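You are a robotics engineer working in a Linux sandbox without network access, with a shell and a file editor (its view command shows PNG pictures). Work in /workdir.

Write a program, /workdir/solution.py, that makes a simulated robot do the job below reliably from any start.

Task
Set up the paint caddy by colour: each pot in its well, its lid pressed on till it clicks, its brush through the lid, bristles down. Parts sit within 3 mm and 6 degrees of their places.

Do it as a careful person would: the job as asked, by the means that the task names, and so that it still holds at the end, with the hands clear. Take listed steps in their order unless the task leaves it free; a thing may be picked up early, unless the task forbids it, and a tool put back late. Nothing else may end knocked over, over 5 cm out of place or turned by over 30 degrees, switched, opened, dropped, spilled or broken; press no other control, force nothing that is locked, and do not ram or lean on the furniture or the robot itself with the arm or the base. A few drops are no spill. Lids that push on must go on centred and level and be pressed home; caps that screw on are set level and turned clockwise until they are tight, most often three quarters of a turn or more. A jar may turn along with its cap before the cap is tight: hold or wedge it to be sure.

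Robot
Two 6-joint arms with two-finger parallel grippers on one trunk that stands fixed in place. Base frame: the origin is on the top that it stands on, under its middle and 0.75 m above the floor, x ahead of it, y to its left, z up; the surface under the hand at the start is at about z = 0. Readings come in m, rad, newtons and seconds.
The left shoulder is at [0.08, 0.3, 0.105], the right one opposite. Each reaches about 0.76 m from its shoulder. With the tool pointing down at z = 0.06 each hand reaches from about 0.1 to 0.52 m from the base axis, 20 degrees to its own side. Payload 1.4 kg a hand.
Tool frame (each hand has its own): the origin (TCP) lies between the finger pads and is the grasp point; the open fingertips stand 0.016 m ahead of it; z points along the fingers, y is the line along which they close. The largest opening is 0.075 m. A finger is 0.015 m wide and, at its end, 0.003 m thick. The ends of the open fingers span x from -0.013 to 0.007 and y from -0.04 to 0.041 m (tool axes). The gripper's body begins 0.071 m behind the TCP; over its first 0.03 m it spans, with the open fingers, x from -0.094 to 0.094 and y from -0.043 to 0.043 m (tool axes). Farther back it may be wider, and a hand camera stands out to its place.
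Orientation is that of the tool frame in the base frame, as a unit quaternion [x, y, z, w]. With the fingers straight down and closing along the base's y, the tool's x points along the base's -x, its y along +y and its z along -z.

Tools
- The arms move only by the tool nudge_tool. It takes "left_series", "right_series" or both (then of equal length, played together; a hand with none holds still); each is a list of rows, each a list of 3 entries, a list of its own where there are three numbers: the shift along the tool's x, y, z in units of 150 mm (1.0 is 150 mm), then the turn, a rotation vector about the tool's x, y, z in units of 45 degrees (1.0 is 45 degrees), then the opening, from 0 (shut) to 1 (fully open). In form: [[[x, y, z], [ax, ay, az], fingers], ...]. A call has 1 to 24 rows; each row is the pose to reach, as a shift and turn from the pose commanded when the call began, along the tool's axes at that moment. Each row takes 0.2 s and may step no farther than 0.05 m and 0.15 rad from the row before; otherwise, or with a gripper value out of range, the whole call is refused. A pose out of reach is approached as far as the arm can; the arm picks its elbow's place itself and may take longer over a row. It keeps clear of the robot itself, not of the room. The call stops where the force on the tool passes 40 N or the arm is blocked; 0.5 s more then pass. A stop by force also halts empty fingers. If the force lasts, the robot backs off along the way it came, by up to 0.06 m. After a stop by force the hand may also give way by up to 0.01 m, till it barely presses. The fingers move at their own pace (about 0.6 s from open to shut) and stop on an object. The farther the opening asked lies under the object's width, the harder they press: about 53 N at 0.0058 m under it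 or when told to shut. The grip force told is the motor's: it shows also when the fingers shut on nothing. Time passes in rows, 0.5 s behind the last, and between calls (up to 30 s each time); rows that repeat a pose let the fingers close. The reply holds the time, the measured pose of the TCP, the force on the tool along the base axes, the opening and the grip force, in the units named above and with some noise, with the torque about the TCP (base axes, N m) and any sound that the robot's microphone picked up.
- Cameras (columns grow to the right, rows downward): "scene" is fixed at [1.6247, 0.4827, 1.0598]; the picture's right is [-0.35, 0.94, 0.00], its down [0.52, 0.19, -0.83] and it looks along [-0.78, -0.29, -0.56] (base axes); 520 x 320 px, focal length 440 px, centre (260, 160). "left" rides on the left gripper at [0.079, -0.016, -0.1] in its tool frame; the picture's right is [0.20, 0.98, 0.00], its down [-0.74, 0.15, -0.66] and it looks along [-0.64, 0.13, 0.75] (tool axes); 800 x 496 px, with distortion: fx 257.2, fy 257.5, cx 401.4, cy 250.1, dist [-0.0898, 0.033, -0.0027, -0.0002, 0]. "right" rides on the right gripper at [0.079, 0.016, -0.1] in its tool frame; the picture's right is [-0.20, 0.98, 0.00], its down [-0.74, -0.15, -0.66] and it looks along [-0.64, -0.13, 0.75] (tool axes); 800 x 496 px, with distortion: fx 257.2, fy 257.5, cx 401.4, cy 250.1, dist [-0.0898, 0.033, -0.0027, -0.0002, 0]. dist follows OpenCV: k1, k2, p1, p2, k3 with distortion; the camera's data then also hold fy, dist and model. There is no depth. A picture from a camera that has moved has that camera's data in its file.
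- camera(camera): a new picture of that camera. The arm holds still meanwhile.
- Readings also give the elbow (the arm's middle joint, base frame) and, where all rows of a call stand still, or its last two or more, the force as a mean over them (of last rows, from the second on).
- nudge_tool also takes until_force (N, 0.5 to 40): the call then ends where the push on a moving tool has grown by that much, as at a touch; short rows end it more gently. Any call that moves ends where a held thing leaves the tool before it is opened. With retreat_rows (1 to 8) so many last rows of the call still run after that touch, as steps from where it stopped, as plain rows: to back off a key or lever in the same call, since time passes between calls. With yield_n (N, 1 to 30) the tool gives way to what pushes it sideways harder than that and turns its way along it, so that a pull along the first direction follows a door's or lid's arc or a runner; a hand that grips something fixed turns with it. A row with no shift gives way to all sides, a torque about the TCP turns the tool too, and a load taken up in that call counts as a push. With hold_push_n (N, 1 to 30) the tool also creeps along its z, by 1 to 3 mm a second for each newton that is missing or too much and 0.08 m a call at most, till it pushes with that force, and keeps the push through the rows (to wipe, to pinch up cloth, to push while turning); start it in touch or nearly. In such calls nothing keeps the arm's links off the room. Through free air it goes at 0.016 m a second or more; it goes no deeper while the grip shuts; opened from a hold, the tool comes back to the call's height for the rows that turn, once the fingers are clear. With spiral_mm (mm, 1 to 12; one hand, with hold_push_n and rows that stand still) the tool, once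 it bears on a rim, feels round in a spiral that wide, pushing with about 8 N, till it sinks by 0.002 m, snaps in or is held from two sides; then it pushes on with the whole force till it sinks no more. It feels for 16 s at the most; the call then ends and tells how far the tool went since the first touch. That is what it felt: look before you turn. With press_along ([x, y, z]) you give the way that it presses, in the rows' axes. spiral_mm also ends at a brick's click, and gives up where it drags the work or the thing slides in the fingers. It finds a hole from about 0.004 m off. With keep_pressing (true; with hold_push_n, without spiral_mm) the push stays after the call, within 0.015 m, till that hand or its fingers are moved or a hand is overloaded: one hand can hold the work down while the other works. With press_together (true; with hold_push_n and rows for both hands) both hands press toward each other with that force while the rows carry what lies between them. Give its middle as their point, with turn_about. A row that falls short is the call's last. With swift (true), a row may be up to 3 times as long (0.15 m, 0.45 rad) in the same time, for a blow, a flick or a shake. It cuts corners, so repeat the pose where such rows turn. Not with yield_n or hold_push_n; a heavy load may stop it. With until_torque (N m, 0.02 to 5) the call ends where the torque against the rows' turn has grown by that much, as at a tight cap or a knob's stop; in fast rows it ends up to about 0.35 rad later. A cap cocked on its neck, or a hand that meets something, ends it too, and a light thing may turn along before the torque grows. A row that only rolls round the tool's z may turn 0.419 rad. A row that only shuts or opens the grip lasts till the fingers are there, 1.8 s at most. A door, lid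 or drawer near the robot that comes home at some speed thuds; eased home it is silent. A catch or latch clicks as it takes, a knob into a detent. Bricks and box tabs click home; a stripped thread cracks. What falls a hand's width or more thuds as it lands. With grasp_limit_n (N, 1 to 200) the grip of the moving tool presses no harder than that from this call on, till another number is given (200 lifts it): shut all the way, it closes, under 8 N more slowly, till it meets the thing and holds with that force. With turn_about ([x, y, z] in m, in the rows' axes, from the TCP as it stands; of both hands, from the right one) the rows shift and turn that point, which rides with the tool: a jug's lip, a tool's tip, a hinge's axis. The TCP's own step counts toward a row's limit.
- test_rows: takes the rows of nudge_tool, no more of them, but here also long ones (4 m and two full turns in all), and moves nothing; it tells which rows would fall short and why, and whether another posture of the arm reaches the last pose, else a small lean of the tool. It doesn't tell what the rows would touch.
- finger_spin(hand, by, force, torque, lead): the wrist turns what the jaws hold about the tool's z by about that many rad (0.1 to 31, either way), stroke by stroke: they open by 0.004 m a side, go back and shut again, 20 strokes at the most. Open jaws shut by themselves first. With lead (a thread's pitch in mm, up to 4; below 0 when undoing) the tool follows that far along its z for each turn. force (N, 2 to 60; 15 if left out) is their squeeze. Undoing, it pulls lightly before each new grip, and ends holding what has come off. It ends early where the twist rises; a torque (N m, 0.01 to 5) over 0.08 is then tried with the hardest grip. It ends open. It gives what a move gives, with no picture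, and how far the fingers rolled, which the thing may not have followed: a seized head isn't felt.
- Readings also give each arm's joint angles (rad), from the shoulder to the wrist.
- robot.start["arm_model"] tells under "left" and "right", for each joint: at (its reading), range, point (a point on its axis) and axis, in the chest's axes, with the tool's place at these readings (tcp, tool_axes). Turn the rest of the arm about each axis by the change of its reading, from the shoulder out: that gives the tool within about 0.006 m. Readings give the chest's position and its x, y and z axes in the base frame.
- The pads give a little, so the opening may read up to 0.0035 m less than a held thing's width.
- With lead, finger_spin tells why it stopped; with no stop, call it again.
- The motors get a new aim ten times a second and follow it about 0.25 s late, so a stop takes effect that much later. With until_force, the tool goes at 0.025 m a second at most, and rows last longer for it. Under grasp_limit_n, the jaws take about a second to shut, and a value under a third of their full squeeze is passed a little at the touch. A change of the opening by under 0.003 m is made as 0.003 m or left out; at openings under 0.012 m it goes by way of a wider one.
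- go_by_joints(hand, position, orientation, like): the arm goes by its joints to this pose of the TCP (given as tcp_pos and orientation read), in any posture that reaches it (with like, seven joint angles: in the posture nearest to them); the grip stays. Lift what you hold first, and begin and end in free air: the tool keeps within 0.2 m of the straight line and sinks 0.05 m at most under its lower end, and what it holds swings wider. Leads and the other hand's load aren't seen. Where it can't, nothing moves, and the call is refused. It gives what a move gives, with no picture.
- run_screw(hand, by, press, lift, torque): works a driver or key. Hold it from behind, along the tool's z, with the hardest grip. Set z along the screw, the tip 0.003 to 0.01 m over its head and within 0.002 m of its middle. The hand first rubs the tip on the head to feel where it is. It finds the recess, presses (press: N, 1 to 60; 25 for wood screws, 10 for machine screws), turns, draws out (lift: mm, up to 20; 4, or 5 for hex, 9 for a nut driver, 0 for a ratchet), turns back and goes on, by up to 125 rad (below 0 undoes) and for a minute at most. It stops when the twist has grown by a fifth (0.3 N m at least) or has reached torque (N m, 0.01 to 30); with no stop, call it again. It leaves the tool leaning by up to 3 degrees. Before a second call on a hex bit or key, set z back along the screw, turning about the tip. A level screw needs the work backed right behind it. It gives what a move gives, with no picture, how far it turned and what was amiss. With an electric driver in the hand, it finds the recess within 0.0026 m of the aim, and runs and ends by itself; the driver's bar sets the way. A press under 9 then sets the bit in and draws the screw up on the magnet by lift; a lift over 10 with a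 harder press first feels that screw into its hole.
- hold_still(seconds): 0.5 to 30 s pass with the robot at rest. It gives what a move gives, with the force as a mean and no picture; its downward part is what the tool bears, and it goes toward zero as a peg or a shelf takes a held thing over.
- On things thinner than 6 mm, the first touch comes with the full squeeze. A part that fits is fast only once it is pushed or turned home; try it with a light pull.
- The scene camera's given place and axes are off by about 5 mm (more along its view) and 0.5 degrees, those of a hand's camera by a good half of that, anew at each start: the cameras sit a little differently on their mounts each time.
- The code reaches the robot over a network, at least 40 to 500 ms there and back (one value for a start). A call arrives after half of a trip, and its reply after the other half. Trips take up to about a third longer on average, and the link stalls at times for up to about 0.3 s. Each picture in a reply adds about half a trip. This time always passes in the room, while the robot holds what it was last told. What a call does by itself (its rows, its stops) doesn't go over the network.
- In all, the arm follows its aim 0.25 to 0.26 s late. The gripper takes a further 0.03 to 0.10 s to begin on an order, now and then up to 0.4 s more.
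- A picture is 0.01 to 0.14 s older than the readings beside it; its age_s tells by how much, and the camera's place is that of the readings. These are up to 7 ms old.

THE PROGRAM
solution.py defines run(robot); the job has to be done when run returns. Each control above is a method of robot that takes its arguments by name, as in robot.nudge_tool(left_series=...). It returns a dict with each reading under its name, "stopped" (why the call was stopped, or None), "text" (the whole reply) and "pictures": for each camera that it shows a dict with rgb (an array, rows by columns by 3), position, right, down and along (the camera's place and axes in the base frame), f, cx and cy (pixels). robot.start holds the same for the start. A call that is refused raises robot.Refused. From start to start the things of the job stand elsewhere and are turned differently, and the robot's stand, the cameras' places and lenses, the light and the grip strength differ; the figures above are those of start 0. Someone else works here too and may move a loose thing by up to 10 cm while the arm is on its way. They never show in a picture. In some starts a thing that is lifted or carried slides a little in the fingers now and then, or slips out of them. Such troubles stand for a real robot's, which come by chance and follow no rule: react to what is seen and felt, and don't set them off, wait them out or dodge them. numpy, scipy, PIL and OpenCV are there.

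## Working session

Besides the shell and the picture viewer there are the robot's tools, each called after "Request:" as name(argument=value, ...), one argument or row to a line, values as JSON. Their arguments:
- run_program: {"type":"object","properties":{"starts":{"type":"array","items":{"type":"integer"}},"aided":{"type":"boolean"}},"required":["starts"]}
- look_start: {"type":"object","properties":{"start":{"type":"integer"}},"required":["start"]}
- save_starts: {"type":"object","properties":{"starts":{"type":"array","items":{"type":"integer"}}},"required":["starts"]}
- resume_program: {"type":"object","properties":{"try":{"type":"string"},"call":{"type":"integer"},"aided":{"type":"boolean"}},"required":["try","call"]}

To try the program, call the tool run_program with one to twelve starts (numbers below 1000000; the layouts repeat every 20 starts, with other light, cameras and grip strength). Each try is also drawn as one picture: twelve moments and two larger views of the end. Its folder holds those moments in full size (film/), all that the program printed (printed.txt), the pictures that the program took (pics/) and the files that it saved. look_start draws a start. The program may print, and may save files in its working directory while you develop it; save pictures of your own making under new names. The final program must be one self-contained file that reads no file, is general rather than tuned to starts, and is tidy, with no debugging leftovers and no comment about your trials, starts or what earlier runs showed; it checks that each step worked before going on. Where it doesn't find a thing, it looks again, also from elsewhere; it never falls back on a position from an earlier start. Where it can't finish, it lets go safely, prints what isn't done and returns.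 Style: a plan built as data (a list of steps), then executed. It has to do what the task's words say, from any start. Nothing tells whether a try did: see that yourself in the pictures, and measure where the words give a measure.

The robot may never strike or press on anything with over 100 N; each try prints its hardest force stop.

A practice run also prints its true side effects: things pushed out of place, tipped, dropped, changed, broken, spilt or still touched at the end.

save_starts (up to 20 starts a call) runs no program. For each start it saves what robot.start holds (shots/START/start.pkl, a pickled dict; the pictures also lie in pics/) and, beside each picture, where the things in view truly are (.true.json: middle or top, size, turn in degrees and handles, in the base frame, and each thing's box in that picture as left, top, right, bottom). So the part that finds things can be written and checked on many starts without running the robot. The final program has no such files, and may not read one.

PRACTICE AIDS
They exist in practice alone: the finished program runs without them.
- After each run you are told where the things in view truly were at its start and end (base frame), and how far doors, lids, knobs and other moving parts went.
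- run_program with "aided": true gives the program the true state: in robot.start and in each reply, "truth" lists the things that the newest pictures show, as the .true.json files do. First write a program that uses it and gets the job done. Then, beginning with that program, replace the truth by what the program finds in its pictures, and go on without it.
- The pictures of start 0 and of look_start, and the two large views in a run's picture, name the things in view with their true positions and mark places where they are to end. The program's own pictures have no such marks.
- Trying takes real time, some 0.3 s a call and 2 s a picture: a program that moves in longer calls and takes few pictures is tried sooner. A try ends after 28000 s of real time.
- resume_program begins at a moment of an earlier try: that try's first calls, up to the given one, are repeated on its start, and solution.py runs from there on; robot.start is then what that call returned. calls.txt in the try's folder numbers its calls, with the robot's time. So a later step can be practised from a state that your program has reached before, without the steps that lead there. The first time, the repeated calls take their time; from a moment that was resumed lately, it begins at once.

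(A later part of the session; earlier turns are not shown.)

Request:
run_program(
  starts=[28,30,32,34,35,36,37,39],
  aided=true,
)

```text
start 28: the program ran to its end; ended at 853 s after 547 calls; force stops 0; side effects: none; picture: runs/013_start28/film.png
truly, at the start (base frame, m): non-spill pot middle [0.373, 0.215, 0.037], turned 0.0 degrees; stubby brush middle [0.25, -0.15, 0.084], turned 0.0 degrees; non-spill pot middle [0.185, 0.181, 0.037], turned -54.0 degrees; stubby brush middle [0.25, 0.0, 0.084], turned 0.0 degrees; non-spill pot middle [0.431, 0.288, 0.037], turned 115.0 degrees; stubby brush middle [0.25, -0.1, 0.084], turned 0.0 degrees; non-spill pot middle [0.373, 0.13, 0.037], turned 0.0 degrees; stubby brush middle [0.25, -0.2, 0.084], turned 0.0 degrees; non-spill pot middle [0.461, 0.13, 0.037], turned 0.0 degrees; stubby brush middle [0.25, 0.05, 0.084], turned 0.0 degrees; non-spill pot middle [0.269, 0.235, 0.037], turned -33.0 degrees; stubby brush middle [0.25, -0.05, 0.084], turned 0.0 degrees; funnel lid middle [0.373, -0.28, 0.017], turned 0.0 degrees; funnel lid middle [0.441, -0.4, 0.017], turned 59.0 degrees; funnel lid middle [0.224, -0.4, 0.017], turned 167.0 degrees; funnel lid middle [0.495, -0.271, 0.017], turned 127.0 degrees
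truly, at the end (base frame, m): non-spill pot middle [0.435, 0.014, 0.045], turned 7.0 degrees; stubby brush middle [0.437, 0.014, 0.096], turned 31.0 degrees; non-spill pot middle [0.434, -0.075, 0.045], turned -99.0 degrees; stubby brush middle [0.435, -0.074, 0.096], turned -52.0 degrees; non-spill pot middle [0.434, -0.163, 0.045], turned 93.0 degrees; stubby brush middle [0.434, -0.163, 0.096], turned -53.0 degrees; non-spill pot middle [0.345, 0.013, 0.045], turned -21.0 degrees; stubby brush middle [0.347, 0.015, 0.096], turned 24.0 degrees; non-spill pot middle [0.346, -0.074, 0.045], turned -44.0 degrees; stubby brush middle [0.347, -0.073, 0.096], turned -23.0 degrees; non-spill pot middle [0.346, -0.163, 0.045], turned -110.0 degrees; stubby brush middle [0.345, -0.164, 0.096], turned -30.0 degrees; funnel lid middle [0.435, 0.014, 0.069], turned 38.0 degrees; funnel lid middle [0.434, -0.075, 0.069], turned 103.0 degrees; funnel lid middle [0.434, -0.163, 0.069], turned -131.0 degrees; funnel lid middle [0.345, 0.013, 0.069], turned -172.0 degrees
  8.5] [ 5.  -8.8  1. ] [ 0.4 -0.4  1.2]
[528 p66 823s]    sink 0.0 [ 0.1 -0.3  0.5] [ 3.1 -6.7 -1.7] [1.8 0.8 1.6]
[529 p66 824s] gap 9.2
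[530 p66 826s] gap 9.2
[530 p66 826s] go right 3 [[257.0, -199.0, 211.0], [307.0, -104.0, 247.0], [350.0, 16.0, 249.0]]
[531 p66 830s] gap 9.2
[532 p67 830s] load green brush <71 s0.95 c0.65> swell 0.15 slip [-3.1 -8.1  2.2  0.9 -0.1  2.6]
[532 p67 830s] sight right <57 s1.00 c0.15> off [-3.2 -0.9  2.  -0.7  1.2  0.1]
[532 p67 830s] hover green brush [-3.1 -9.1 93.8] ax[0.4 0.5] TRUE mid [342.   6. 193.] tilt 1 mine-true [ 8.9  6.7 -3.4]
[533 p67 832s]    glide [-2.1 -5.8 74. ] [-17.9  13.5 -11.5] [2.2 1.1 1.8]
[534 p67 833s]    turn [-1.9 -2.9 63.6] [-10.3   8.7  -0.7] [ 0.9  0.2 -0.5]
[535 p67 834s]    sink 60.2 [-1.1 -1.6 57.8] [-9.5  7.1 -0.9] [2.2 0.7 1. ]
[536 p67 835s]    sink 49.8 [-0.  -0.5 46.5] [-10.    6.4   1.6] [2.2 3.2 2.3]
[537 p67 836s]    sink 38.5 [-0.8 -1.6 37.3] [-16.6  10.3   2.1] [2.8 2.7 2.7]
[538 p67 837s]    sink 29.3 [-1.1 -0.4 28.4] [-16.9   9.7   4.6] [2.7 1.8 2.5]
[539 p67 838s]    sink 20.4 [-0.4 -0.6 21.2] [-10.6   6.1   3.3] [2.  3.3 1.9]
[540 p67 839s]    sink 13.2 [-1.2 -0.7 11.3] [-11.9   7.6   5.3] [1.8 2.3 1.9]
[541 p67 840s]    sink 3.3 [-0.6 -1.1  0.8] [-12.    7.6   5.3] [0.9 1.6 1. ]
[541 p67 840s] left 0.8 green brush 
[541 p67 840s] gap 9.2
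[544 p68 843s] sight right <62 s1.00 c0.16> off [-3.7 -0.5 -0.8 -0.3  0.4  0.1]
[544 p68 843s] check green brush [-2.  -0.2  0.1] ax[2.1 1.2] <63 s1.00 c0.82>
[544 p68 843s] placed green brush True home True TRUE mid [347.  15.  96.] tilt 3 mine-true [8.  5.5 0. ]
CHECKPOINT 544
[544 p68 843s] go right 2 [[348.0, 17.0, 225.0], [301.0, -117.0, 214.0]]
[546 p69 847s] sight right <187 s0.96 c0.51> off [-0.3  2.  -4.3 -0.2 -0.9 -0.2]
[546 p69 847s] inspect red lid <19 s0.90 c0.30>
[546 p69 847s] inspect red brush <0 s0.00 c0.00>
[546 p69 847s] inspect orange lid <30 s0.97 c0.44>
[546 p69 847s] inspect orange brush <68 s1.00 c0.88>
[546 p69 847s] inspect yellow lid <25 s0.76 c0.47>
[546 p69 847s] inspect yellow brush <57 s0.92 c0.81>
[546 p69 847s] inspect green lid <36 s0.92 c0.56>
[546 p69 847s] inspect green brush <69 s1.00 c0.90>
[546 p69 847s] inspect blue lid <35 s0.95 c0.53>
[546 p69 847s] inspect blue brush <65 s1.00 c0.84>
[546 p69 847s] inspect purple lid <33 s0.94 c0.50>
[546 p69 847s] inspect purple brush <62 s0.98 c0.82>
[546 p69 847s] go right 2 [[305.0, -114.0, 213.0], [303.0, -415.0, 210.0]]
The caddy is set up.
real 1633 cpu 95

start 30: the program ran to its end; ended at 1036 s after 643 calls; force stops 0; side effects: none; picture: runs/013_start30/film.png
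truly, at the start (base frame, m): non-spill pot middle [0.373, 0.315, 0.037], turned 0.0 degrees; stubby brush middle [0.25, -0.05, 0.084], turned 0.0 degrees; non-spill pot middle [0.209, 0.287, 0.037], turned -4.0 degrees; stubby brush middle [0.25, 0.1, 0.084], turned 0.0 degrees; non-spill pot middle [0.446, 0.333, 0.037], turned 147.0 degrees; stubby brush middle [0.25, 0.0, 0.084], turned 0.0 degrees; non-spill pot middle [0.373, 0.23, 0.037], turned 0.0 degrees; stubby brush middle [0.25, -0.1, 0.084], turned 0.0 degrees; non-spill pot middle [0.461, 0.23, 0.037], turned 0.0 degrees; stubby brush middle [0.25, 0.15, 0.084], turned 0.0 degrees; non-spill pot middle [0.285, 0.315, 0.037], turned 0.0 degrees; stubby brush middle [0.25, 0.05, 0.084], turned 0.0 degrees; funnel lid middle [0.373, -0.18, 0.017], turned 0.0 degrees; funnel lid middle [0.495, -0.29, 0.017], turned -107.0 degrees; funnel lid middle [0.224, -0.325, 0.017], turned 166.0 degrees; funnel lid middle [0.461, -0.18, 0.017], turned 0.0 degrees
truly, at the end (base frame, m): non-spill pot middle [0.434, 0.113, 0.045], turned -59.0 degrees; stubby brush middle [0.433, 0.112, 0.096], turned 30.0 degrees; non-spill pot middle [0.434, 0.027, 0.045], turned -70.0 degrees; stubby brush middle [0.435, 0.028, 0.096], turned -45.0 degrees; non-spill pot middle [0.434, -0.063, 0.045], turned 93.0 degrees; stubby brush middle [0.434, -0.064, 0.096], turned -53.0 degrees; non-spill pot middle [0.346, 0.115, 0.045], turned -37.0 degrees; stubby brush middle [0.346, 0.116, 0.096], turned 7.0 degrees; non-spill pot middle [0.347, 0.027, 0.045], turned -58.0 degrees; stubby brush middle [0.347, 0.027, 0.096], turned -20.0 degrees; non-spill pot middle [0.347, -0.063, 0.045], turned -65.0 degrees; stubby brush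 middle [0.339, -0.059, 0.093], turned -4.0 degrees; funnel lid middle [0.434, 0.113, 0.069], turned 8.0 degrees; funnel lid middle [0.434, 0.027, 0.069], turned -68.0 degrees; funnel lid middle [0.434, -0.063, 0.069], turned -178.0 degrees; funnel lid middle [0.346, 0.115, 0.069], turned 52.0 degrees
.0 yaw 60.0  [330.9 -68.3  21. ]
[632 p96 1008s] go right 2 [[168.0, -166.0, 205.0], [306.0, -62.0, 213.0]]
[634 p97 1013s] sight right <142 s0.98 c0.38> off [ 2.3  0.4  1.4  0.2 -0.3 -0.4]
[634 p97 1013s] check purple brush [ 12.1  -5.9 -12. ] ax[-0.  0.] <1 s0.02 c0.72>
[634 p97 1013s] GONE purple brush <1 s0.02 c0.72>
[634 p97 1013s] search purple brush [272. -96.   9.] [0.5] -> [274.5 -97.6   9.1] ax[ 0. -0.] <17 s0.81 c0.28>
[634 p97 1013s] search purple brush [ 288. -116.    9.] [0.4] -> [ 287.  -114.7    9.2] ax[-0.  0.] <17 s0.81 c0.28>
purple brush: it isn't where it was
CHECKPOINT 634
[634 p97 1013s] TROUBLE None
[635 p97 1015s] find purple brush
[635 p97 1015s] go right 2 [[303.0, -66.0, 221.0], [165.0, -168.0, 202.0]]
[637 p98 1018s] sight right <132 s0.95 c0.36> off [ 2.9  6.1 -3.1  0.4 -0.4 -0.1]
[637 p98 1018s] check purple brush [12.2 -5.   2. ] ax[-15.8   6.8] <63 s0.97 c0.86>
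[637 p98 1018s] choose purple brush [343.7 -74.   23. ] ax[-15.8   6.8] right cost 4.8 tilt 30.0 yaw 60.0  [330.9 -68.3  21. ]
[637 p98 1018s] go right 2 [[169.0, -166.0, 204.0], [305.0, -63.0, 212.0]]
[639 p99 1023s] sight right <137 s0.97 c0.37> off [ 1.3  2.6  1.8  0.1 -0.3 -0.4]
[639 p99 1023s] check purple brush [ 11.8  -4.3 -12. ] ax[-0.  0.] <1 s0.02 c0.76>
[639 p99 1023s] GONE purple brush <1 s0.02 c0.76>
[639 p99 1023s] search purple brush [272. -96.   9.] [0.5] -> [273.1 -97.9   9.2] ax[ 0. -0.] <16 s0.73 c0.29>
[639 p99 1023s] search purple brush [ 284. -112.    9.] [0.3] -> [ 286.3 -111.3    9.2] ax[ 0. -0.] <15 s0.79 c0.25>
purple brush: it isn't where it was
CHECKPOINT 639
[639 p99 1023s] TROUBLE None
[640 p99 1024s] go right 2 [[301.0, -64.0, 219.0], [296.0, -14.0, 202.0]]
[642 p100 1028s] sight right <183 s0.98 c0.48> off [-4.3  9.5  1.1  0.1  1.   0. ]
[642 p100 1028s] inspect red lid <41 s1.00 c0.59>
[642 p100 1028s] inspect red brush <68 s0.97 c0.91>
[642 p100 1028s] inspect orange lid <19 s1.00 c0.27>
[642 p100 1028s] inspect orange brush <48 s1.00 c0.63>
[642 p100 1028s] inspect yellow lid <14 s0.32 c0.63>
[642 p100 1028s] inspect yellow brush <38 s0.97 c0.51>
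[642 p100 1028s] inspect green lid <37 s0.95 c0.56>
[642 p100 1028s] inspect green brush <67 s1.00 c0.87>
[642 p100 1028s] inspect blue lid <36 s0.95 c0.54>
[642 p100 1028s] inspect blue brush <63 s1.00 c0.82>
[642 p100 1028s] inspect purple lid <38 s0.95 c0.57>
[642 p100 1028s] go right 2 [[295.0, -16.0, 204.0], [306.0, -413.0, 211.0]]
Not done: yellow lid, purple brush.
real 1973 cpu 146

start 32: the program ran to its end; ended at 796 s after 597 calls; force stops 0; side effects: none; picture: runs/013_start32/film.png
truly, at the start (base frame, m): non-spill pot middle [0.391, 0.265, 0.037], turned -161.0 degrees; stubby brush middle [0.25, -0.1, 0.084], turned 0.0 degrees; non-spill pot middle [0.207, 0.163, 0.037], turned -51.0 degrees; stubby brush middle [0.25, 0.05, 0.084], turned 0.0 degrees; non-spill pot middle [0.461, 0.265, 0.037], turned 0.0 degrees; stubby brush middle [0.25, -0.05, 0.084], turned 0.0 degrees; non-spill pot middle [0.373, 0.18, 0.037], turned 0.0 degrees; stubby brush middle [0.25, -0.15, 0.084], turned 0.0 degrees; non-spill pot middle [0.461, 0.18, 0.037], turned 0.0 degrees; stubby brush middle [0.25, 0.1, 0.084], turned 0.0 degrees; non-spill pot middle [0.233, 0.252, 0.037], turned 102.0 degrees; stubby brush middle [0.25, 0.0, 0.084], turned 0.0 degrees; funnel lid middle [0.387, -0.207, 0.017], turned 1.0 degrees; funnel lid middle [0.418, -0.41, 0.017], turned -24.0 degrees; funnel lid middle [0.256, -0.388, 0.017], turned 1.0 degrees; funnel lid middle [0.461, -0.23, 0.017], turned 0.0 degrees
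truly, at the end (base frame, m): non-spill pot middle [0.435, 0.064, 0.045], turned 134.0 degrees; stubby brush middle [0.435, 0.065, 0.096], turned 30.0 degrees; non-spill pot middle [0.433, -0.024, 0.045], turned -14.0 degrees; stubby brush middle [0.434, -0.023, 0.096], turned -44.0 degrees; non-spill pot middle [0.433, -0.114, 0.045], turned -36.0 degrees; stubby brush middle [0.434, -0.113, 0.096], turned -53.0 degrees; non-spill pot middle [0.346, 0.065, 0.045], turned -38.0 degrees; stubby brush middle [0.347, 0.065, 0.096], turned 13.0 degrees; non-spill pot middle [0.347, -0.023, 0.045], turned -52.0 degrees; stubby brush middle [0.347, -0.022, 0.096], turned -14.0 degrees; non-spill pot middle [0.346, -0.112, 0.045], turned 12.0 degrees; stubby brush middle [0.347, -0.113, 0.096], turned -22.0 degrees; funnel lid middle [0.435, 0.064, 0.069], turned 0.0 degrees; funnel lid middle [0.433, -0.024, 0.069], turned 28.0 degrees; funnel lid middle [0.433, -0.114, 0.069], turned 45.0 degrees; funnel lid middle [0.346, 0.065, 0.069], turned -15.0 degrees
.0]]
[577 p70 770s] gap 9.4
[578 p71 770s] load green brush <65 s0.89 c0.63> swell -0.15 slip [ 0.2 12.4 -0.2  0.2 -0.3 -1.2]
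[578 p71 770s] sight right <32 s1.00 c0.08> off [ 2.5  2.1  4.   0.7  1.3 -1.6]
[578 p71 770s] hover green brush [  2.   -3.6 100.2] ax[0.1 0.2] TRUE mid [349.  62. 196.] tilt 1 mine-true [ 3.4 -3.5  0.2]
[579 p71 772s]    glide [ 2.7 -3.7 73.1] [-19.6  11.3 -12.6] [3.4 3.4 1.9]
[580 p71 773s]    turn [ 0.  -1.1 68.9] [4.5 4.3 0.7] [2.2 2.5 2.7]
[581 p71 774s]    sink 63.1 [-0.9 -0.2 63.2] [4.3 3.4 3.2] [2.3 2.8 1.8]
[582 p71 774s]    sink 60.0 [ 1.  -1.4 59.5] [ 4.2  2.2 -1.9] [1.1 1.  0.6]
[583 p71 775s]    sink 57.9 [ 0.4  0.7 59.7] [ 6.2 -0.5  3.3] [2.6 2.  1.9]
[584 p71 776s]    sink 58.0 [-0.  -0.8 56.9] [4.  1.3 0.6] [2.  1.6 2.1]
[585 p71 777s]    sink 48.9 [ 0.2 -0.4 48.7] [4.  1.3 0.6] [1.4 1.4 0.8]
[586 p71 778s]    sink 40.7 [ 0.7  0.4 39.8] [4.  1.3 0.6] [2.8 1.6 2.1]
[587 p71 778s]    sink 31.8 [ 0.3  0.5 31.9] [6.5 0.4 0.8] [2.4 1.4 0.7]
[588 p71 779s]    sink 23.9 [ 0.3  0.  24.4] [6.5 0.4 0.8] [2.8 3.6 0.6]
[589 p71 780s]    sink 16.4 [-0.3 -0.7 15. ] [4.  1.3 0.6] [-1.4  0.9 -0.5]
[590 p71 781s]    sink 7.0 [0.2 0.7 8.4] [5.8 0.1 2.5] [1.2 0.5 0.6]
[591 p71 782s]    sink 0.4 [0.5 0.3 0.6] [ 7.3 -1.3  0.5] [2.3 3.  2.4]
[591 p71 782s] left 0.6 green brush 
[591 p71 782s] gap 9.1
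[594 p72 784s] sight right <41 s1.00 c0.11> off [ 3.4  3.2  5.4  1.9 -0.3 -1.2]
[594 p72 784s] check green brush [-1.1 -0.  -0.1] ax[1.1 0.6] <64 s1.00 c0.83>
[594 p72 784s] placed green brush True home True TRUE mid [347.  65.  96.] tilt 0 mine-true [ 3.8 -3.4 -0.1]
CHECKPOINT 594
[594 p72 784s] go right 2 [[348.0, 57.0, 222.0], [301.0, 10.0, 214.0]]
[596 p73 788s] sight right <193 s1.00 c0.50> off [-0.7  6.3 -0.5  0.2  0.3  0.7]
[596 p73 788s] inspect red lid <27 s0.96 c0.40>
[596 p73 788s] inspect red brush <38 s0.97 c0.51>
[596 p73 788s] inspect orange lid <30 s1.00 c0.43>
[596 p73 788s] inspect orange brush <21 s1.00 c0.27>
[596 p73 788s] inspect yellow lid <37 s0.90 c0.59>
[596 p73 788s] inspect yellow brush <72 s1.00 c0.95>
[596 p73 788s] inspect green lid <35 s0.92 c0.54>
[596 p73 788s] inspect green brush <67 s1.00 c0.87>
[596 p73 788s] inspect blue lid <35 s0.97 c0.51>
[596 p73 788s] inspect blue brush <65 s1.00 c0.84>
[596 p73 788s] inspect purple lid <35 s0.92 c0.54>
[596 p73 788s] inspect purple brush <68 s1.00 c0.88>
[596 p73 788s] go right 2 [[303.0, 11.0, 216.0], [305.0, -414.0, 211.0]]
The caddy is set up.
real 1590 cpu 108

start 34: the program ran to its end; ended at 923 s after 618 calls; force stops 0; side effects: none; picture: runs/013_start34/film.png
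truly, at the start (base frame, m): non-spill pot middle [0.373, 0.215, 0.037], turned 0.0 degrees; stubby brush middle [0.25, -0.15, 0.084], turned 0.0 degrees; non-spill pot middle [0.209, 0.175, 0.037], turned 63.0 degrees; stubby brush middle [0.25, 0.0, 0.084], turned 0.0 degrees; non-spill pot middle [0.407, 0.306, 0.037], turned -171.0 degrees; stubby brush middle [0.25, -0.1, 0.084], turned 0.0 degrees; non-spill pot middle [0.373, 0.13, 0.037], turned 0.0 degrees; stubby brush middle [0.25, -0.2, 0.084], turned 0.0 degrees; non-spill pot middle [0.461, 0.13, 0.037], turned 0.0 degrees; stubby brush middle [0.25, 0.05, 0.084], turned 0.0 degrees; non-spill pot middle [0.298, 0.192, 0.037], turned 146.0 degrees; stubby brush middle [0.25, -0.05, 0.084], turned 0.0 degrees; funnel lid middle [0.373, -0.28, 0.017], turned 0.0 degrees; funnel lid middle [0.469, -0.388, 0.017], turned -8.0 degrees; funnel lid middle [0.247, -0.438, 0.017], turned -82.0 degrees; funnel lid middle [0.461, -0.28, 0.017], turned 0.0 degrees
truly, at the end (base frame, m): non-spill pot middle [0.435, 0.015, 0.045], turned -5.0 degrees; stubby brush middle [0.435, 0.015, 0.096], turned 27.0 degrees; non-spill pot middle [0.435, -0.074, 0.045], turned 28.0 degrees; stubby brush middle [0.435, -0.073, 0.096], turned -51.0 degrees; non-spill pot middle [0.434, -0.163, 0.045], turned 143.0 degrees; stubby brush middle [0.434, -0.164, 0.096], turned -53.0 degrees; non-spill pot middle [0.347, 0.015, 0.045], turned -8.0 degrees; stubby brush middle [0.348, 0.015, 0.096], turned 15.0 degrees; non-spill pot middle [0.346, -0.073, 0.045], turned -46.0 degrees; stubby brush middle [0.348, -0.074, 0.096], turned -23.0 degrees; non-spill pot middle [0.346, -0.162, 0.045], turned 101.0 degrees; stubby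 brush middle [0.346, -0.162, 0.096], turned -29.0 degrees; funnel lid middle [0.435, 0.015, 0.069], turned 40.0 degrees; funnel lid middle [0.434, -0.163, 0.069], turned -29.0 degrees; funnel lid middle [0.347, 0.015, 0.069], turned 60.0 degrees; funnel lid middle [0.346, -0.073, 0.069], turned -143.0 degrees
, -107.0, 248.0], [338.0, 15.0, 248.0]]
[599 p73 897s] gap 9.4
[600 p74 897s] load green brush <75 s0.99 c0.66> swell 0.05 slip [-5.3  7.5  3.8  0.8 -0.1  0.4]
[600 p74 897s] sight right <65 s1.00 c0.17> off [-1.5 -0.7 -1.9  0.5 -0.3  0.6]
[600 p74 897s] hover green brush [-7.5 -1.2 96. ] ax[ 1.8 -0.1] TRUE mid [341.  14. 192.] tilt 1 mine-true [-3.4  3.7  0.4]
[601 p74 899s]    glide [-2.9  0.4 73.3] [-11.   28.1  -1.4] [2.  1.4 2.3]
[602 p74 900s]    turn [ 1.  -0.3 70.5] [ 5.7 -6.   0.1] [2.9 2.3 2.4]
[603 p74 901s]    sink 64.0 [ 0.1  0.5 63.3] [ 4.7 -3.6 -0.4] [2.8 1.8 2.5]
[604 p74 902s]    sink 55.3 [-0.5 -0.  55.9] [ 2.2 -7.6 -1. ] [2.  1.8 1.6]
[605 p74 903s]    sink 47.9 [-0.9 -0.  45.2] [-2.6 -2.7  0. ] [2.2 2.6 1.3]
[606 p74 904s]    sink 37.2 [-0.4  0.7 39. ] [ 0.9 -6.   1. ] [2.5 2.2 2.2]
[607 p74 905s]    sink 31.0 [-1.6 -1.4 31.2] [-2.5 -2.8  0. ] [2.2 1.3 1. ]
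[608 p74 906s]    sink 23.2 [ 0.4 -0.5 23.2] [ 2.2 -7.6 -1. ] [0.5 1.6 1. ]
[609 p74 907s]    sink 15.2 [ 0.2  1.2 14.9] [  6.4 -12.6  -0.3] [3.1 3.2 2.7]
[610 p74 908s]    sink 6.9 [0.1 0.1 7. ] [  1.9 -11.8  -1.9] [ 0.1 -0.1 -0.7]
[611 p74 909s]    sink 0.0 [0.2 0.1 1.4] [  1.9 -11.8  -1.9] [2.4 2.1 1. ]
[612 p74 910s]    sink 0.0 [ 0.1 -0.  -0.6] [  2.5 -11.6  -3.7] [0.3 1.5 0.7]
[612 p74 910s] left -0.6 green brush 
[612 p74 910s] gap 9.4
[615 p75 913s] sight right <64 s1.00 c0.17> off [ 4.3  4.6 -3.3  0.  -0.4  0.1]
[615 p75 913s] check green brush [-0.7 -0.8 -0. ] ax[1.3 0.8] <63 s1.00 c0.82>
[615 p75 913s] placed green brush True home True TRUE mid [348.  15.  96.] tilt 0 mine-true [-5.2  3.4 -0. ]
CHECKPOINT 615
[615 p75 913s] go right 2 [[338.0, 14.0, 221.0], [286.0, -127.0, 209.0]]
[617 p76 917s] sight right <189 s0.98 c0.50> off [ 3.2  6.1 -3.6  0.5 -1.   0.1]
[617 p76 917s] inspect red lid <22 s1.00 c0.31>
[617 p76 917s] inspect red brush <10 s1.00 c0.13>
[617 p76 917s] inspect orange lid <41 s1.00 c0.59>
[617 p76 917s] inspect orange brush <69 s0.99 c0.91>
[617 p76 917s] inspect yellow lid <32 s0.97 c0.47>
[617 p76 917s] inspect yellow brush <63 s1.00 c0.83>
[617 p76 917s] inspect green lid <38 s0.93 c0.59>
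[617 p76 917s] inspect green brush <69 s1.00 c0.90>
[617 p76 917s] inspect blue lid <35 s0.95 c0.53>
[617 p76 917s] inspect blue brush <62 s1.00 c0.81>
[617 p76 917s] inspect purple lid <34 s0.97 c0.50>
[617 p76 917s] inspect purple brush <65 s1.00 c0.84>
[617 p76 917s] go right 2 [[290.0, -124.0, 211.0], [304.0, -415.0, 210.0]]
The caddy is set up.
real 1768 cpu 104

start 35: the program ran to its end; ended at 1400 s after 1007 calls; force stops 0; side effects: caddy lid yellow is still touched; picture: runs/013_start35/film.png
truly, at the start (base frame, m): non-spill pot middle [0.373, 0.215, 0.037], turned 0.0 degrees; stubby brush middle [0.25, -0.15, 0.084], turned 0.0 degrees; non-spill pot middle [0.201, 0.094, 0.037], turned 168.0 degrees; stubby brush middle [0.25, 0.0, 0.084], turned 0.0 degrees; non-spill pot middle [0.484, 0.226, 0.037], turned -136.0 degrees; stubby brush middle [0.25, -0.1, 0.084], turned 0.0 degrees; non-spill pot middle [0.373, 0.146, 0.037], turned -75.0 degrees; non-spill pot middle [0.477, 0.116, 0.037], turned 139.0 degrees; stubby brush middle [0.25, 0.05, 0.084], turned 0.0 degrees; non-spill pot middle [0.246, 0.251, 0.037], turned 146.0 degrees; stubby brush middle [0.25, -0.05, 0.084], turned 0.0 degrees; funnel lid middle [0.373, -0.28, 0.017], turned 0.0 degrees; funnel lid middle [0.443, -0.452, 0.017], turned -135.0 degrees; funnel lid middle [0.287, -0.43, 0.017], turned -108.0 degrees; funnel lid middle [0.461, -0.28, 0.017], turned 0.0 degrees; funnel lid middle [0.21, -0.347, 0.017], turned -174.0 degrees
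truly, at the end (base frame, m): non-spill pot middle [0.435, 0.015, 0.045], turned 15.0 degrees; stubby brush middle [0.251, -0.15, 0.084], turned 0.0 degrees; non-spill pot middle [0.437, -0.073, 0.045], turned 176.0 degrees; stubby brush middle [0.251, 0.0, 0.084], turned 0.0 degrees; non-spill pot middle [0.43, -0.159, 0.096], turned -178.0 degrees; stubby brush middle [0.251, -0.1, 0.084], turned 0.0 degrees; non-spill pot middle [0.347, 0.014, 0.045], turned -99.0 degrees; stubby brush middle [0.251, -0.2, 0.084], turned 0.0 degrees; non-spill pot middle [0.348, -0.074, 0.045], turned 101.0 degrees; stubby brush middle [0.251, 0.05, 0.084], turned 0.0 degrees; non-spill pot middle [0.348, -0.162, 0.045], turned 56.0 degrees; stubby brush middle [0.251, -0.05, 0.084], turned 0.0 degrees; funnel lid middle [0.374, -0.28, 0.017], turned 0.0 degrees; funnel lid middle [0.445, -0.452, 0.017], turned -135.0 degrees; funnel lid middle [0.432, -0.159, 0.12], turned -73.0 degrees; funnel lid middle [0.462, -0.28, 0.017], turned 0.0 degrees
slip [ 0.2  2.2 -0.   0.1 -0.1 -0.4]
[1006 p140 1398s] load yellow lid <16 s0.47 c0.53> swell -0.11 slip [   1.  -677.2   -0.6    1.6   -0.7   21.1]
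[1006 p140 1398s] sight right <155 s1.00 c0.40> off [ 2.3  2.  -1.   2.1 -1.   0.3]
[1006 p140 1398s] inspect yellow pot <4 s1.00 c0.08>
[1006 p140 1398s] go right 2 [[422.0, -163.0, 131.0], [423.0, -165.0, 138.0]]
[1007 p140 1400s] gap 54.4
Traceback (most recent call last):
  File "solution.py", line 1450, in run
    _run(_Logged(robot))
    ~~~~^^^^^^^^^^^^^^^^
  File "solution.py", line 1412, in run
    action(*arguments)
    ~~~~~~^^^^^^^^^^^^
  File "solution.py", line 1357, in set_up
    self.put(arm, foot)
    ~~~~~~~~^^^^^^^^^^^
  File "solution.py", line 1305, in put
    self.insert(arm, foot)
    ~~~~~~~~~~~^^^^^^^^^^^
  File "solution.py", line 1269, in insert
    tool = self.line_up(arm, foot, aside) @ inverse(arm.in_hand)
           ~~~~~~~~~~~~^^^^^^^^^^^^^^^^^^
  File "solution.py", line 1256, in line_up
    view = self.look(arm)
  File "solution.py", line 1030, in look
    view = arm.picture()
  File "solution.py", line 603, in picture
    picture = self.robot.camera(camera=self.name)["pictures"][self.name]
              ~~~~~~~~~~~~~~~~~^^^^^^^^^^^^^^^^^^
  File "solution.py", line 1436, in call
    if _STATE['t'] > LIMIT: raise SystemError('dev time limit')
                            ^^^^^^^^^^^^^^^^^^^^^^^^^^^^^^^^^^^
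SystemError: dev time limit
Traceback (most recent call last):
  File "solution.py", line 1450, in run
    _run(_Logged(robot))
    ~~~~^^^^^^^^^^^^^^^^
  File "solution.py", line 1412, in run
    action(*arguments)
    ~~~~~~^^^^^^^^^^^^
  File "solution.py", line 1357, in set_up
    self.put(arm, foot)
    ~~~~~~~~^^^^^^^^^^^
  File "solution.py", line 1305, in put
    self.insert(arm, foot)
    ~~~~~~~~~~~^^^^^^^^^^^
  File "solution.py", line 1269, in insert
    tool = self.line_up(arm, foot, aside) @ inverse(arm.in_hand)
           ~~~~~~~~~~~~^^^^^^^^^^^^^^^^^^
  File "solution.py", line 1256, in line_up
    view = self.look(arm)
  File "solution.py", line 1030, in look
    view = arm.picture()
  File "solution.py", line 603, in picture
    picture = self.robot.camera(camera=self.name)["pictures"][self.name]
              ~~~~~~~~~~~~~~~~~^^^^^^^^^^^^^^^^^^
  File "solution.py", line 1436, in call
    if _STATE['t'] > LIMIT: raise SystemError('dev time limit')
                            ^^^^^^^^^^^^^^^^^^^^^^^^^^^^^^^^^^^
SystemError: dev time limit

real 3594 cpu 143

start 36: the program ran to its end; ended at 883 s after 564 calls; force stops 0; side effects: none; picture: runs/013_start36/film.png
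truly, at the start (base frame, m): non-spill pot middle [0.427, 0.303, 0.037], turned 36.0 degrees; stubby brush middle [0.25, -0.15, 0.084], turned 0.0 degrees; non-spill pot middle [0.298, 0.131, 0.037], turned 45.0 degrees; stubby brush middle [0.25, 0.0, 0.084], turned 0.0 degrees; non-spill pot middle [0.461, 0.215, 0.037], turned 0.0 degrees; stubby brush middle [0.25, -0.1, 0.084], turned 0.0 degrees; non-spill pot middle [0.373, 0.13, 0.037], turned 0.0 degrees; stubby brush middle [0.25, -0.2, 0.084], turned 0.0 degrees; non-spill pot middle [0.461, 0.13, 0.037], turned 0.0 degrees; stubby brush middle [0.25, 0.05, 0.084], turned 0.0 degrees; non-spill pot middle [0.227, 0.269, 0.037], turned -35.0 degrees; stubby brush middle [0.25, -0.05, 0.084], turned 0.0 degrees; funnel lid middle [0.373, -0.28, 0.017], turned 0.0 degrees; funnel lid middle [0.455, -0.34, 0.017], turned 95.0 degrees; funnel lid middle [0.189, -0.359, 0.017], turned 106.0 degrees; funnel lid middle [0.471, -0.255, 0.017], turned -91.0 degrees
truly, at the end (base frame, m): non-spill pot middle [0.435, 0.015, 0.045], turned -1.0 degrees; stubby brush middle [0.435, 0.015, 0.096], turned 30.0 degrees; non-spill pot middle [0.436, -0.075, 0.045], turned 38.0 degrees; stubby brush middle [0.437, -0.076, 0.096], turned -45.0 degrees; non-spill pot middle [0.433, -0.163, 0.045], turned -7.0 degrees; stubby brush middle [0.433, -0.164, 0.096], turned -53.0 degrees; non-spill pot middle [0.347, 0.014, 0.045], turned -31.0 degrees; stubby brush middle [0.348, 0.015, 0.096], turned 13.0 degrees; non-spill pot middle [0.347, -0.075, 0.045], turned -47.0 degrees; stubby brush middle [0.348, -0.075, 0.096], turned -23.0 degrees; non-spill pot middle [0.345, -0.162, 0.045], turned -130.0 degrees; stubby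 brush middle [0.346, -0.163, 0.096], turned -30.0 degrees; funnel lid middle [0.435, 0.015, 0.069], turned 7.0 degrees; funnel lid middle [0.436, -0.075, 0.069], turned 110.0 degrees; funnel lid middle [0.433, -0.163, 0.069], turned -165.0 degrees; funnel lid middle [0.347, 0.014, 0.069], turned -100.0 degrees
0.18> off [ 3.4  3.3 -2.8  0.7 -0.9 -0.3]
[544 p68 853s] inspect green lid <31 s0.91 c0.49>
[544 p68 853s] hover green brush [-0.3 -0.7 99.8] ax[-0.  0.] TRUE mid [340.  11. 206.] tilt 4 mine-true [ -6.8   0.5 -10.2]
[545 p68 855s]    glide [-2.9 -1.  75.9] [-16.7  13.3  -1.4] [3.7 3.7 3.4]
[546 p68 856s]    turn [-0.5  0.6 68.8] [-0.4  1.5 -2.3] [1.8 2.2 1.7]
[547 p68 857s]    sink 63.0 [ 1.3  0.7 63.9] [ 0.6  0.6 -5.1] [1.7 2.6 2.6]
[548 p68 858s]    sink 60.4 [-0.5 -0.5 60.4] [ 0.4 -0.2 -2.5] [2.2 2.  1.4]
[549 p68 859s]    sink 58.4 [ 0.3  0.8 59.6] [ 3.5 -3.1 -2.5] [0.8 1.5 1.1]
[550 p68 860s]    sink 58.0 [-0.1 -0.4 56. ] [-0.2  1.7 -2.3] [1.2 2.8 1.1]
[551 p68 861s]    sink 48.0 [-0.5 -0.1 47.7] [-2.4  1.3 -3.5] [2.6 2.1 2.7]
[552 p68 862s]    sink 39.7 [-0.3  0.6 42.7] [ 5.6 -2.9 -1.4] [0.8 1.9 1.3]
[553 p68 863s]    sink 34.7 [ 1.1  0.9 42.2] [ 16.9 -14.1  -1.9] [0.8 2.  3.4]
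[554 p68 864s]    sink 34.2 [ 2.1  2.  31.2] [ 16.9 -14.   -1.9] [0.9 0.9 1.2]
[555 p68 866s]    sink 23.2 [ 0.8  0.4 23.4] [ 9.9 -8.  -0.8] [2.3 2.1 2.9]
[556 p68 866s]    sink 15.4 [-1.4 -1.3 11.6] [-0.  -0.4 -0.7] [2.2 1.2 1.6]
[557 p68 868s]    sink 3.6 [-1.3 -0.2  3.7] [-0.6 -0.7  1.1] [2.7 2.9 1.8]
[558 p68 869s]    sink 0.0 [-0.4  0.6 -0.8] [ 1.4 -4.7 -0.4] [3.6 3.8 1.2]
[558 p68 869s] left -0.8 green brush 
[558 p68 869s] gap 9.5
[561 p69 872s] sight right <72 s1.00 c0.19> off [ 3.7  4.9 -0.  -0.1  0.4  0.2]
[561 p69 872s] check green brush [-0.9 -0.3 -0. ] ax[1.2 0.5] <61 s1.00 c0.79>
[561 p69 872s] placed green brush True home True TRUE mid [348.  15.  96.] tilt 0 mine-true [-14.8  -3.1  -0. ]
CHECKPOINT 561
[561 p69 872s] go right 2 [[329.0, 7.0, 228.0], [292.0, -7.0, 203.0]]
[563 p70 876s] sight right <185 s0.98 c0.49> off [ 3.5  9.2  1.  -0.1  0.3 -0.1]
[563 p70 876s] inspect red lid <20 s1.00 c0.29>
[563 p70 876s] inspect red brush <73 s1.00 c0.95>
[563 p70 876s] inspect orange lid <6 s0.38 c0.23>
[563 p70 876s] inspect orange brush <72 s1.00 c0.95>
[563 p70 876s] inspect yellow lid <44 s0.98 c0.64>
[563 p70 876s] inspect yellow brush <69 s0.99 c0.92>
[563 p70 876s] inspect green lid <35 s0.97 c0.51>
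[563 p70 876s] inspect green brush <65 s1.00 c0.84>
[563 p70 876s] inspect blue lid <34 s0.94 c0.51>
[563 p70 876s] inspect blue brush <59 s0.91 c0.84>
[563 p70 876s] inspect purple lid <36 s0.97 c0.53>
[563 p70 876s] inspect purple brush <69 s1.00 c0.90>
[563 p70 876s] go right 2 [[293.0, -5.0, 210.0], [305.0, -414.0, 210.0]]
The caddy is set up.
real 1666 cpu 108

start 37: the program ran to its end; ended at 752 s after 569 calls; force stops 0; side effects: none; picture: runs/013_start37/film.png
truly, at the start (base frame, m): non-spill pot middle [0.335, 0.209, 0.037], turned 58.0 degrees; stubby brush middle [0.25, -0.15, 0.084], turned 0.0 degrees; non-spill pot middle [0.192, 0.131, 0.037], turned -139.0 degrees; stubby brush middle [0.25, 0.0, 0.084], turned 0.0 degrees; non-spill pot middle [0.46, 0.268, 0.037], turned 36.0 degrees; stubby brush middle [0.25, -0.1, 0.084], turned 0.0 degrees; non-spill pot middle [0.373, 0.13, 0.037], turned 0.0 degrees; stubby brush middle [0.25, -0.2, 0.084], turned 0.0 degrees; non-spill pot middle [0.461, 0.13, 0.037], turned 0.0 degrees; stubby brush middle [0.25, 0.05, 0.084], turned 0.0 degrees; non-spill pot middle [0.23, 0.238, 0.037], turned -16.0 degrees; stubby brush middle [0.25, -0.05, 0.084], turned 0.0 degrees; funnel lid middle [0.373, -0.28, 0.017], turned 0.0 degrees; funnel lid middle [0.496, -0.366, 0.017], turned -76.0 degrees; funnel lid middle [0.313, -0.45, 0.017], turned 152.0 degrees; funnel lid middle [0.461, -0.28, 0.017], turned 0.0 degrees
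truly, at the end (base frame, m): non-spill pot middle [0.435, 0.014, 0.045], turned 35.0 degrees; stubby brush middle [0.436, 0.015, 0.096], turned 31.0 degrees; non-spill pot middle [0.434, -0.074, 0.045], turned -154.0 degrees; stubby brush middle [0.434, -0.075, 0.096], turned -54.0 degrees; non-spill pot middle [0.433, -0.163, 0.045], turned -9.0 degrees; stubby brush middle [0.433, -0.163, 0.096], turned -53.0 degrees; non-spill pot middle [0.346, 0.015, 0.045], turned -19.0 degrees; non-spill pot middle [0.346, -0.074, 0.045], turned -38.0 degrees; stubby brush middle [0.347, -0.074, 0.096], turned -23.0 degrees; non-spill pot middle [0.346, -0.162, 0.045], turned -98.0 degrees; stubby brush middle [0.346, -0.163, 0.096], turned -30.0 degrees; funnel lid middle [0.435, 0.014, 0.069], turned 8.0 degrees; funnel lid middle [0.434, -0.074, 0.069], turned -38.0 degrees; funnel lid middle [0.433, -0.163, 0.069], turned -155.0 degrees; funnel lid middle [0.346, 0.015, 0.069], turned 65.0 degrees; funnel lid middle [0.346, -0.074, 0.069], turned -174.0 degrees
 728s] load green brush <66 s1.00 c0.57> swell -0.01 slip [-3.7  1.3  2.5  0.1 -0.2 -0.1]
[550 p71 728s] sight right <85 s1.00 c0.22> off [ 3.4  0.2 -0.8  0.2 -0.   0.6]
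[550 p71 728s] hover green brush [ 0.  -1.6 82.8] ax[1.6 1. ] TRUE mid [349.  16. 179.] tilt 2 mine-true [-2.9 10.   0.4]
[551 p71 730s]    turn [-0.1  1.1 81.6] [ 4.9 -4.5  4.7] [3.1 3.4 2.3]
[552 p71 731s]    sink 70.1 [-1.4 -2.2 67.4] [-0.8  0.4  0.9] [2.  2.5 2. ]
[553 p71 732s]    sink 62.3 [-1.1 -0.4 62.6] [ 2.7 -2.7  1.8] [2.2 2.2 2.1]
[554 p71 732s]    sink 59.6 [-1.1 -0.1 60.4] [ 3.  -4.7  3.4] [3.4 3.  1.6]
[555 p71 733s]    sink 58.4 [ 0.2  0.3 58.5] [ 4.3 -6.2  1.4] [1.6 1.9 0.8]
[556 p71 734s]    sink 50.5 [ 2.   0.1 49.8] [ 3.4 -6.  -3.4] [1.5 3.  1. ]
[557 p71 735s]    sink 41.8 [ 0.2  0.1 41.8] [ 1.8 -5.2  1. ] [2.  1.4 1.6]
[558 p71 736s]    sink 33.8 [-0.8  0.7 35.1] [ 3.  -4.6  3.4] [ 1.   0.7 -0.5]
[559 p71 736s]    sink 27.1 [ 0.2 -1.4 26.9] [ 1.3 -2.8 -1.2] [2.1 1.9 1. ]
[560 p71 737s]    sink 18.9 [ 1.4  0.2 19.6] [ 4.8 -6.  -0.4] [1.8 3.4 2.2]
[561 p71 738s]    sink 11.6 [-0.3  1.2 11.4] [ 1.3 -5.4  2.8] [3.  2.5 0.9]
[562 p71 739s]    sink 3.4 [-0.5 -0.7  2.7] [ 1.8 -5.2  1. ] [2.  2.4 1.2]
[563 p71 740s]    sink 0.0 [-0.7 -0.2 -0.2] [ 1.8 -5.2  1. ] [2.3 1.9 0.9]
[563 p71 740s] left -0.2 green brush 
[563 p71 740s] gap 9.6
[566 p72 742s] sight right <82 s1.00 c0.21> off [ 2.7  0.5 -3.5  0.3 -0.2  0.1]
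[566 p72 742s] check green brush [-0.5  0.4 -0. ] ax[0.4 0. ] <63 s1.00 c0.82>
[566 p72 742s] placed green brush True home True TRUE mid [346.  14.  96.] tilt 0 mine-true [-2.3 11.4 -0. ]
CHECKPOINT 566
[566 p72 742s] go right 2 [[338.0, 21.0, 216.0], [290.0, -115.0, 215.0]]
[568 p73 745s] sight right <193 s0.98 c0.51> off [ 2.4  2.5 -2.1  0.3 -0.9  0.1]
[568 p73 745s] inspect red lid <25 s1.00 c0.36>
[568 p73 745s] inspect red brush <13 s1.00 c0.17>
[568 p73 745s] inspect orange lid <40 s1.00 c0.57>
[568 p73 745s] inspect orange brush <58 s1.00 c0.75>
[568 p73 745s] inspect yellow lid <34 s0.97 c0.50>
[568 p73 745s] inspect yellow brush <64 s1.00 c0.83>
[568 p73 745s] inspect green lid <37 s0.90 c0.59>
[568 p73 745s] inspect green brush <69 s1.00 c0.90>
[568 p73 745s] inspect blue lid <35 s0.95 c0.53>
[568 p73 745s] inspect blue brush <67 s1.00 c0.87>
[568 p73 745s] inspect purple lid <35 s0.97 c0.51>
[568 p73 745s] inspect purple brush <60 s0.94 c0.83>
[568 p73 745s] go right 2 [[294.0, -112.0, 217.0], [304.0, -415.0, 210.0]]
The caddy is set up.
real 1519 cpu 106

start 39: the program ran to its end; ended at 860 s after 590 calls; force stops 0; side effects: none; picture: runs/013_start39/film.png
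truly, at the start (base frame, m): non-spill pot middle [0.42, 0.304, 0.037], turned -95.0 degrees; stubby brush middle [0.25, -0.15, 0.084], turned 0.0 degrees; stubby brush middle [0.25, 0.0, 0.084], turned 0.0 degrees; non-spill pot middle [0.456, 0.235, 0.037], turned -175.0 degrees; stubby brush middle [0.25, -0.1, 0.084], turned 0.0 degrees; non-spill pot middle [0.373, 0.13, 0.037], turned 0.0 degrees; stubby brush middle [0.25, -0.2, 0.084], turned 0.0 degrees; non-spill pot middle [0.461, 0.13, 0.037], turned 0.0 degrees; stubby brush middle [0.25, 0.05, 0.084], turned 0.0 degrees; non-spill pot middle [0.341, 0.314, 0.037], turned -87.0 degrees; stubby brush middle [0.25, -0.05, 0.084], turned 0.0 degrees; funnel lid middle [0.373, -0.28, 0.017], turned 0.0 degrees; funnel lid middle [0.461, -0.365, 0.017], turned 0.0 degrees; funnel lid middle [0.23, -0.367, 0.017], turned 18.0 degrees; funnel lid middle [0.461, -0.28, 0.017], turned 0.0 degrees; funnel lid middle [0.249, -0.258, 0.017], turned -34.0 degrees
truly, at the end (base frame, m): non-spill pot middle [0.434, 0.014, 0.045], turned -137.0 degrees; stubby brush middle [0.434, 0.016, 0.096], turned 31.0 degrees; non-spill pot middle [0.435, -0.074, 0.045], turned 121.0 degrees; stubby brush middle [0.435, -0.073, 0.096], turned -51.0 degrees; non-spill pot middle [0.434, -0.162, 0.045], turned -159.0 degrees; stubby brush middle [0.435, -0.162, 0.096], turned -56.0 degrees; non-spill pot middle [0.347, 0.014, 0.045], turned -33.0 degrees; stubby brush middle [0.348, 0.015, 0.096], turned 16.0 degrees; non-spill pot middle [0.347, -0.074, 0.045], turned -48.0 degrees; stubby brush middle [0.348, -0.074, 0.096], turned -23.0 degrees; non-spill pot middle [0.346, -0.162, 0.045], turned -170.0 degrees;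 stubby brush middle [0.347, -0.163, 0.096], turned -30.0 degrees; funnel lid middle [0.434, 0.014, 0.069], turned 5.0 degrees; funnel lid middle [0.435, -0.074, 0.069], turned 61.0 degrees; funnel lid middle [0.434, -0.162, 0.069], turned 79.0 degrees; funnel lid middle [0.347, 0.014, 0.069], turned -8.0 degrees
0s] gap 9.3
[571 p71 832s] gap 9.3
[571 p71 832s] go right 3 [[245.0, -202.0, 212.0], [298.0, -111.0, 248.0], [342.0, 10.0, 247.0]]
[572 p71 836s] gap 9.3
[573 p72 836s] load green brush <63 s0.97 c0.56> swell 0.11 slip [-4.8  6.7  3.4  0.4 -0.1 -0.5]
[573 p72 836s] sight right <67 s1.00 c0.17> off [-0.1 -1.3  0.2  0.6  0.5  0. ]
[573 p72 836s] hover green brush [-8.  -3.3 96.2] ax[ 1.6 -0.1] TRUE mid [341.  12. 192.] tilt 1 mine-true [ 0.4 -0.6  0.2]
[574 p72 838s]    glide [-3.3  0.5 75.2] [-4.3 20.9 -6.3] [3.  2.7 3.4]
[575 p72 839s]    turn [ 0.4 -0.5 68.8] [-5.4  0.8  2.6] [2.5 2.3 2. ]
[576 p72 840s]    sink 63.0 [-0.   0.1 63.8] [-6.3  3.1  2.1] [2.6 1.6 2.4]
[577 p72 841s]    sink 55.8 [ 0.   0.3 55.4] [-6.7  2.4  4.6] [1.9 2.1 2. ]
[578 p72 842s]    sink 47.4 [ 0.5 -0.  47.9] [-6.   0.6  4.3] [1.7 1.8 0.8]
[579 p72 842s]    sink 39.9 [-0.3 -0.6 40.6] [-6.7  2.4  4.6] [2.7 1.5 1. ]
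[580 p72 843s]    sink 32.6 [-0.9 -0.5 32.4] [-7.2  2.1  6.3] [1.7 2.4 1.6]
[581 p72 844s]    sink 24.4 [-0.  -0.7 24. ] [-2.1 -1.9  2.7] [-0.1 -0.1 -0.6]
[582 p72 845s]    sink 16.0 [ 0.1  0.3 16.9] [-0.8 -2.   5.7] [2.5 2.7 2.1]
[583 p72 846s]    sink 8.9 [0.3 0.1 8.1] [-2.2 -1.9  2.7] [2.5 1.7 2.2]
[584 p72 847s]    sink 0.1 [0.7 0.1 0.2] [-2.2 -1.9  2.7] [1.  1.2 1.4]
[584 p72 847s] left 0.2 green brush 
[584 p72 847s] gap 9.3
[587 p73 850s] sight right <60 s1.00 c0.16> off [-0.3  2.8 -3.4  0.9 -1.1  0.1]
[587 p73 850s] check green brush [-1.1 -0.4  0. ] ax[1.5 0.7] <63 s1.00 c0.82>
[587 p73 850s] placed green brush True home True TRUE mid [348.  15.  96.] tilt 0 mine-true [-0.6 -1.2 -0. ]
CHECKPOINT 587
[587 p73 850s] go right 2 [[343.0, 9.0, 219.0], [292.0, -130.0, 212.0]]
[589 p74 854s] sight right <196 s1.00 c0.51> off [ 1.8  3.3 -1.9  0.5 -0.8  0.2]
[589 p74 854s] inspect red lid <23 s1.00 c0.33>
[589 p74 854s] inspect red brush <15 s1.00 c0.19>
[589 p74 854s] inspect orange lid <40 s1.00 c0.57>
[589 p74 854s] inspect orange brush <65 s0.98 c0.87>
[589 p74 854s] inspect yellow lid <31 s1.00 c0.44>
[589 p74 854s] inspect yellow brush <63 s1.00 c0.82>
[589 p74 854s] inspect green lid <39 s0.97 c0.57>
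[589 p74 854s] inspect green brush <69 s1.00 c0.90>
[589 p74 854s] inspect blue lid <35 s0.95 c0.53>
[589 p74 854s] inspect blue brush <60 s1.00 c0.78>
[589 p74 854s] inspect purple lid <34 s0.97 c0.50>
[589 p74 854s] inspect purple brush <65 s1.00 c0.84>
[589 p74 854s] go right 2 [[297.0, -127.0, 212.0], [305.0, -415.0, 210.0]]
The caddy is set up.
real 1641 cpu 100
```

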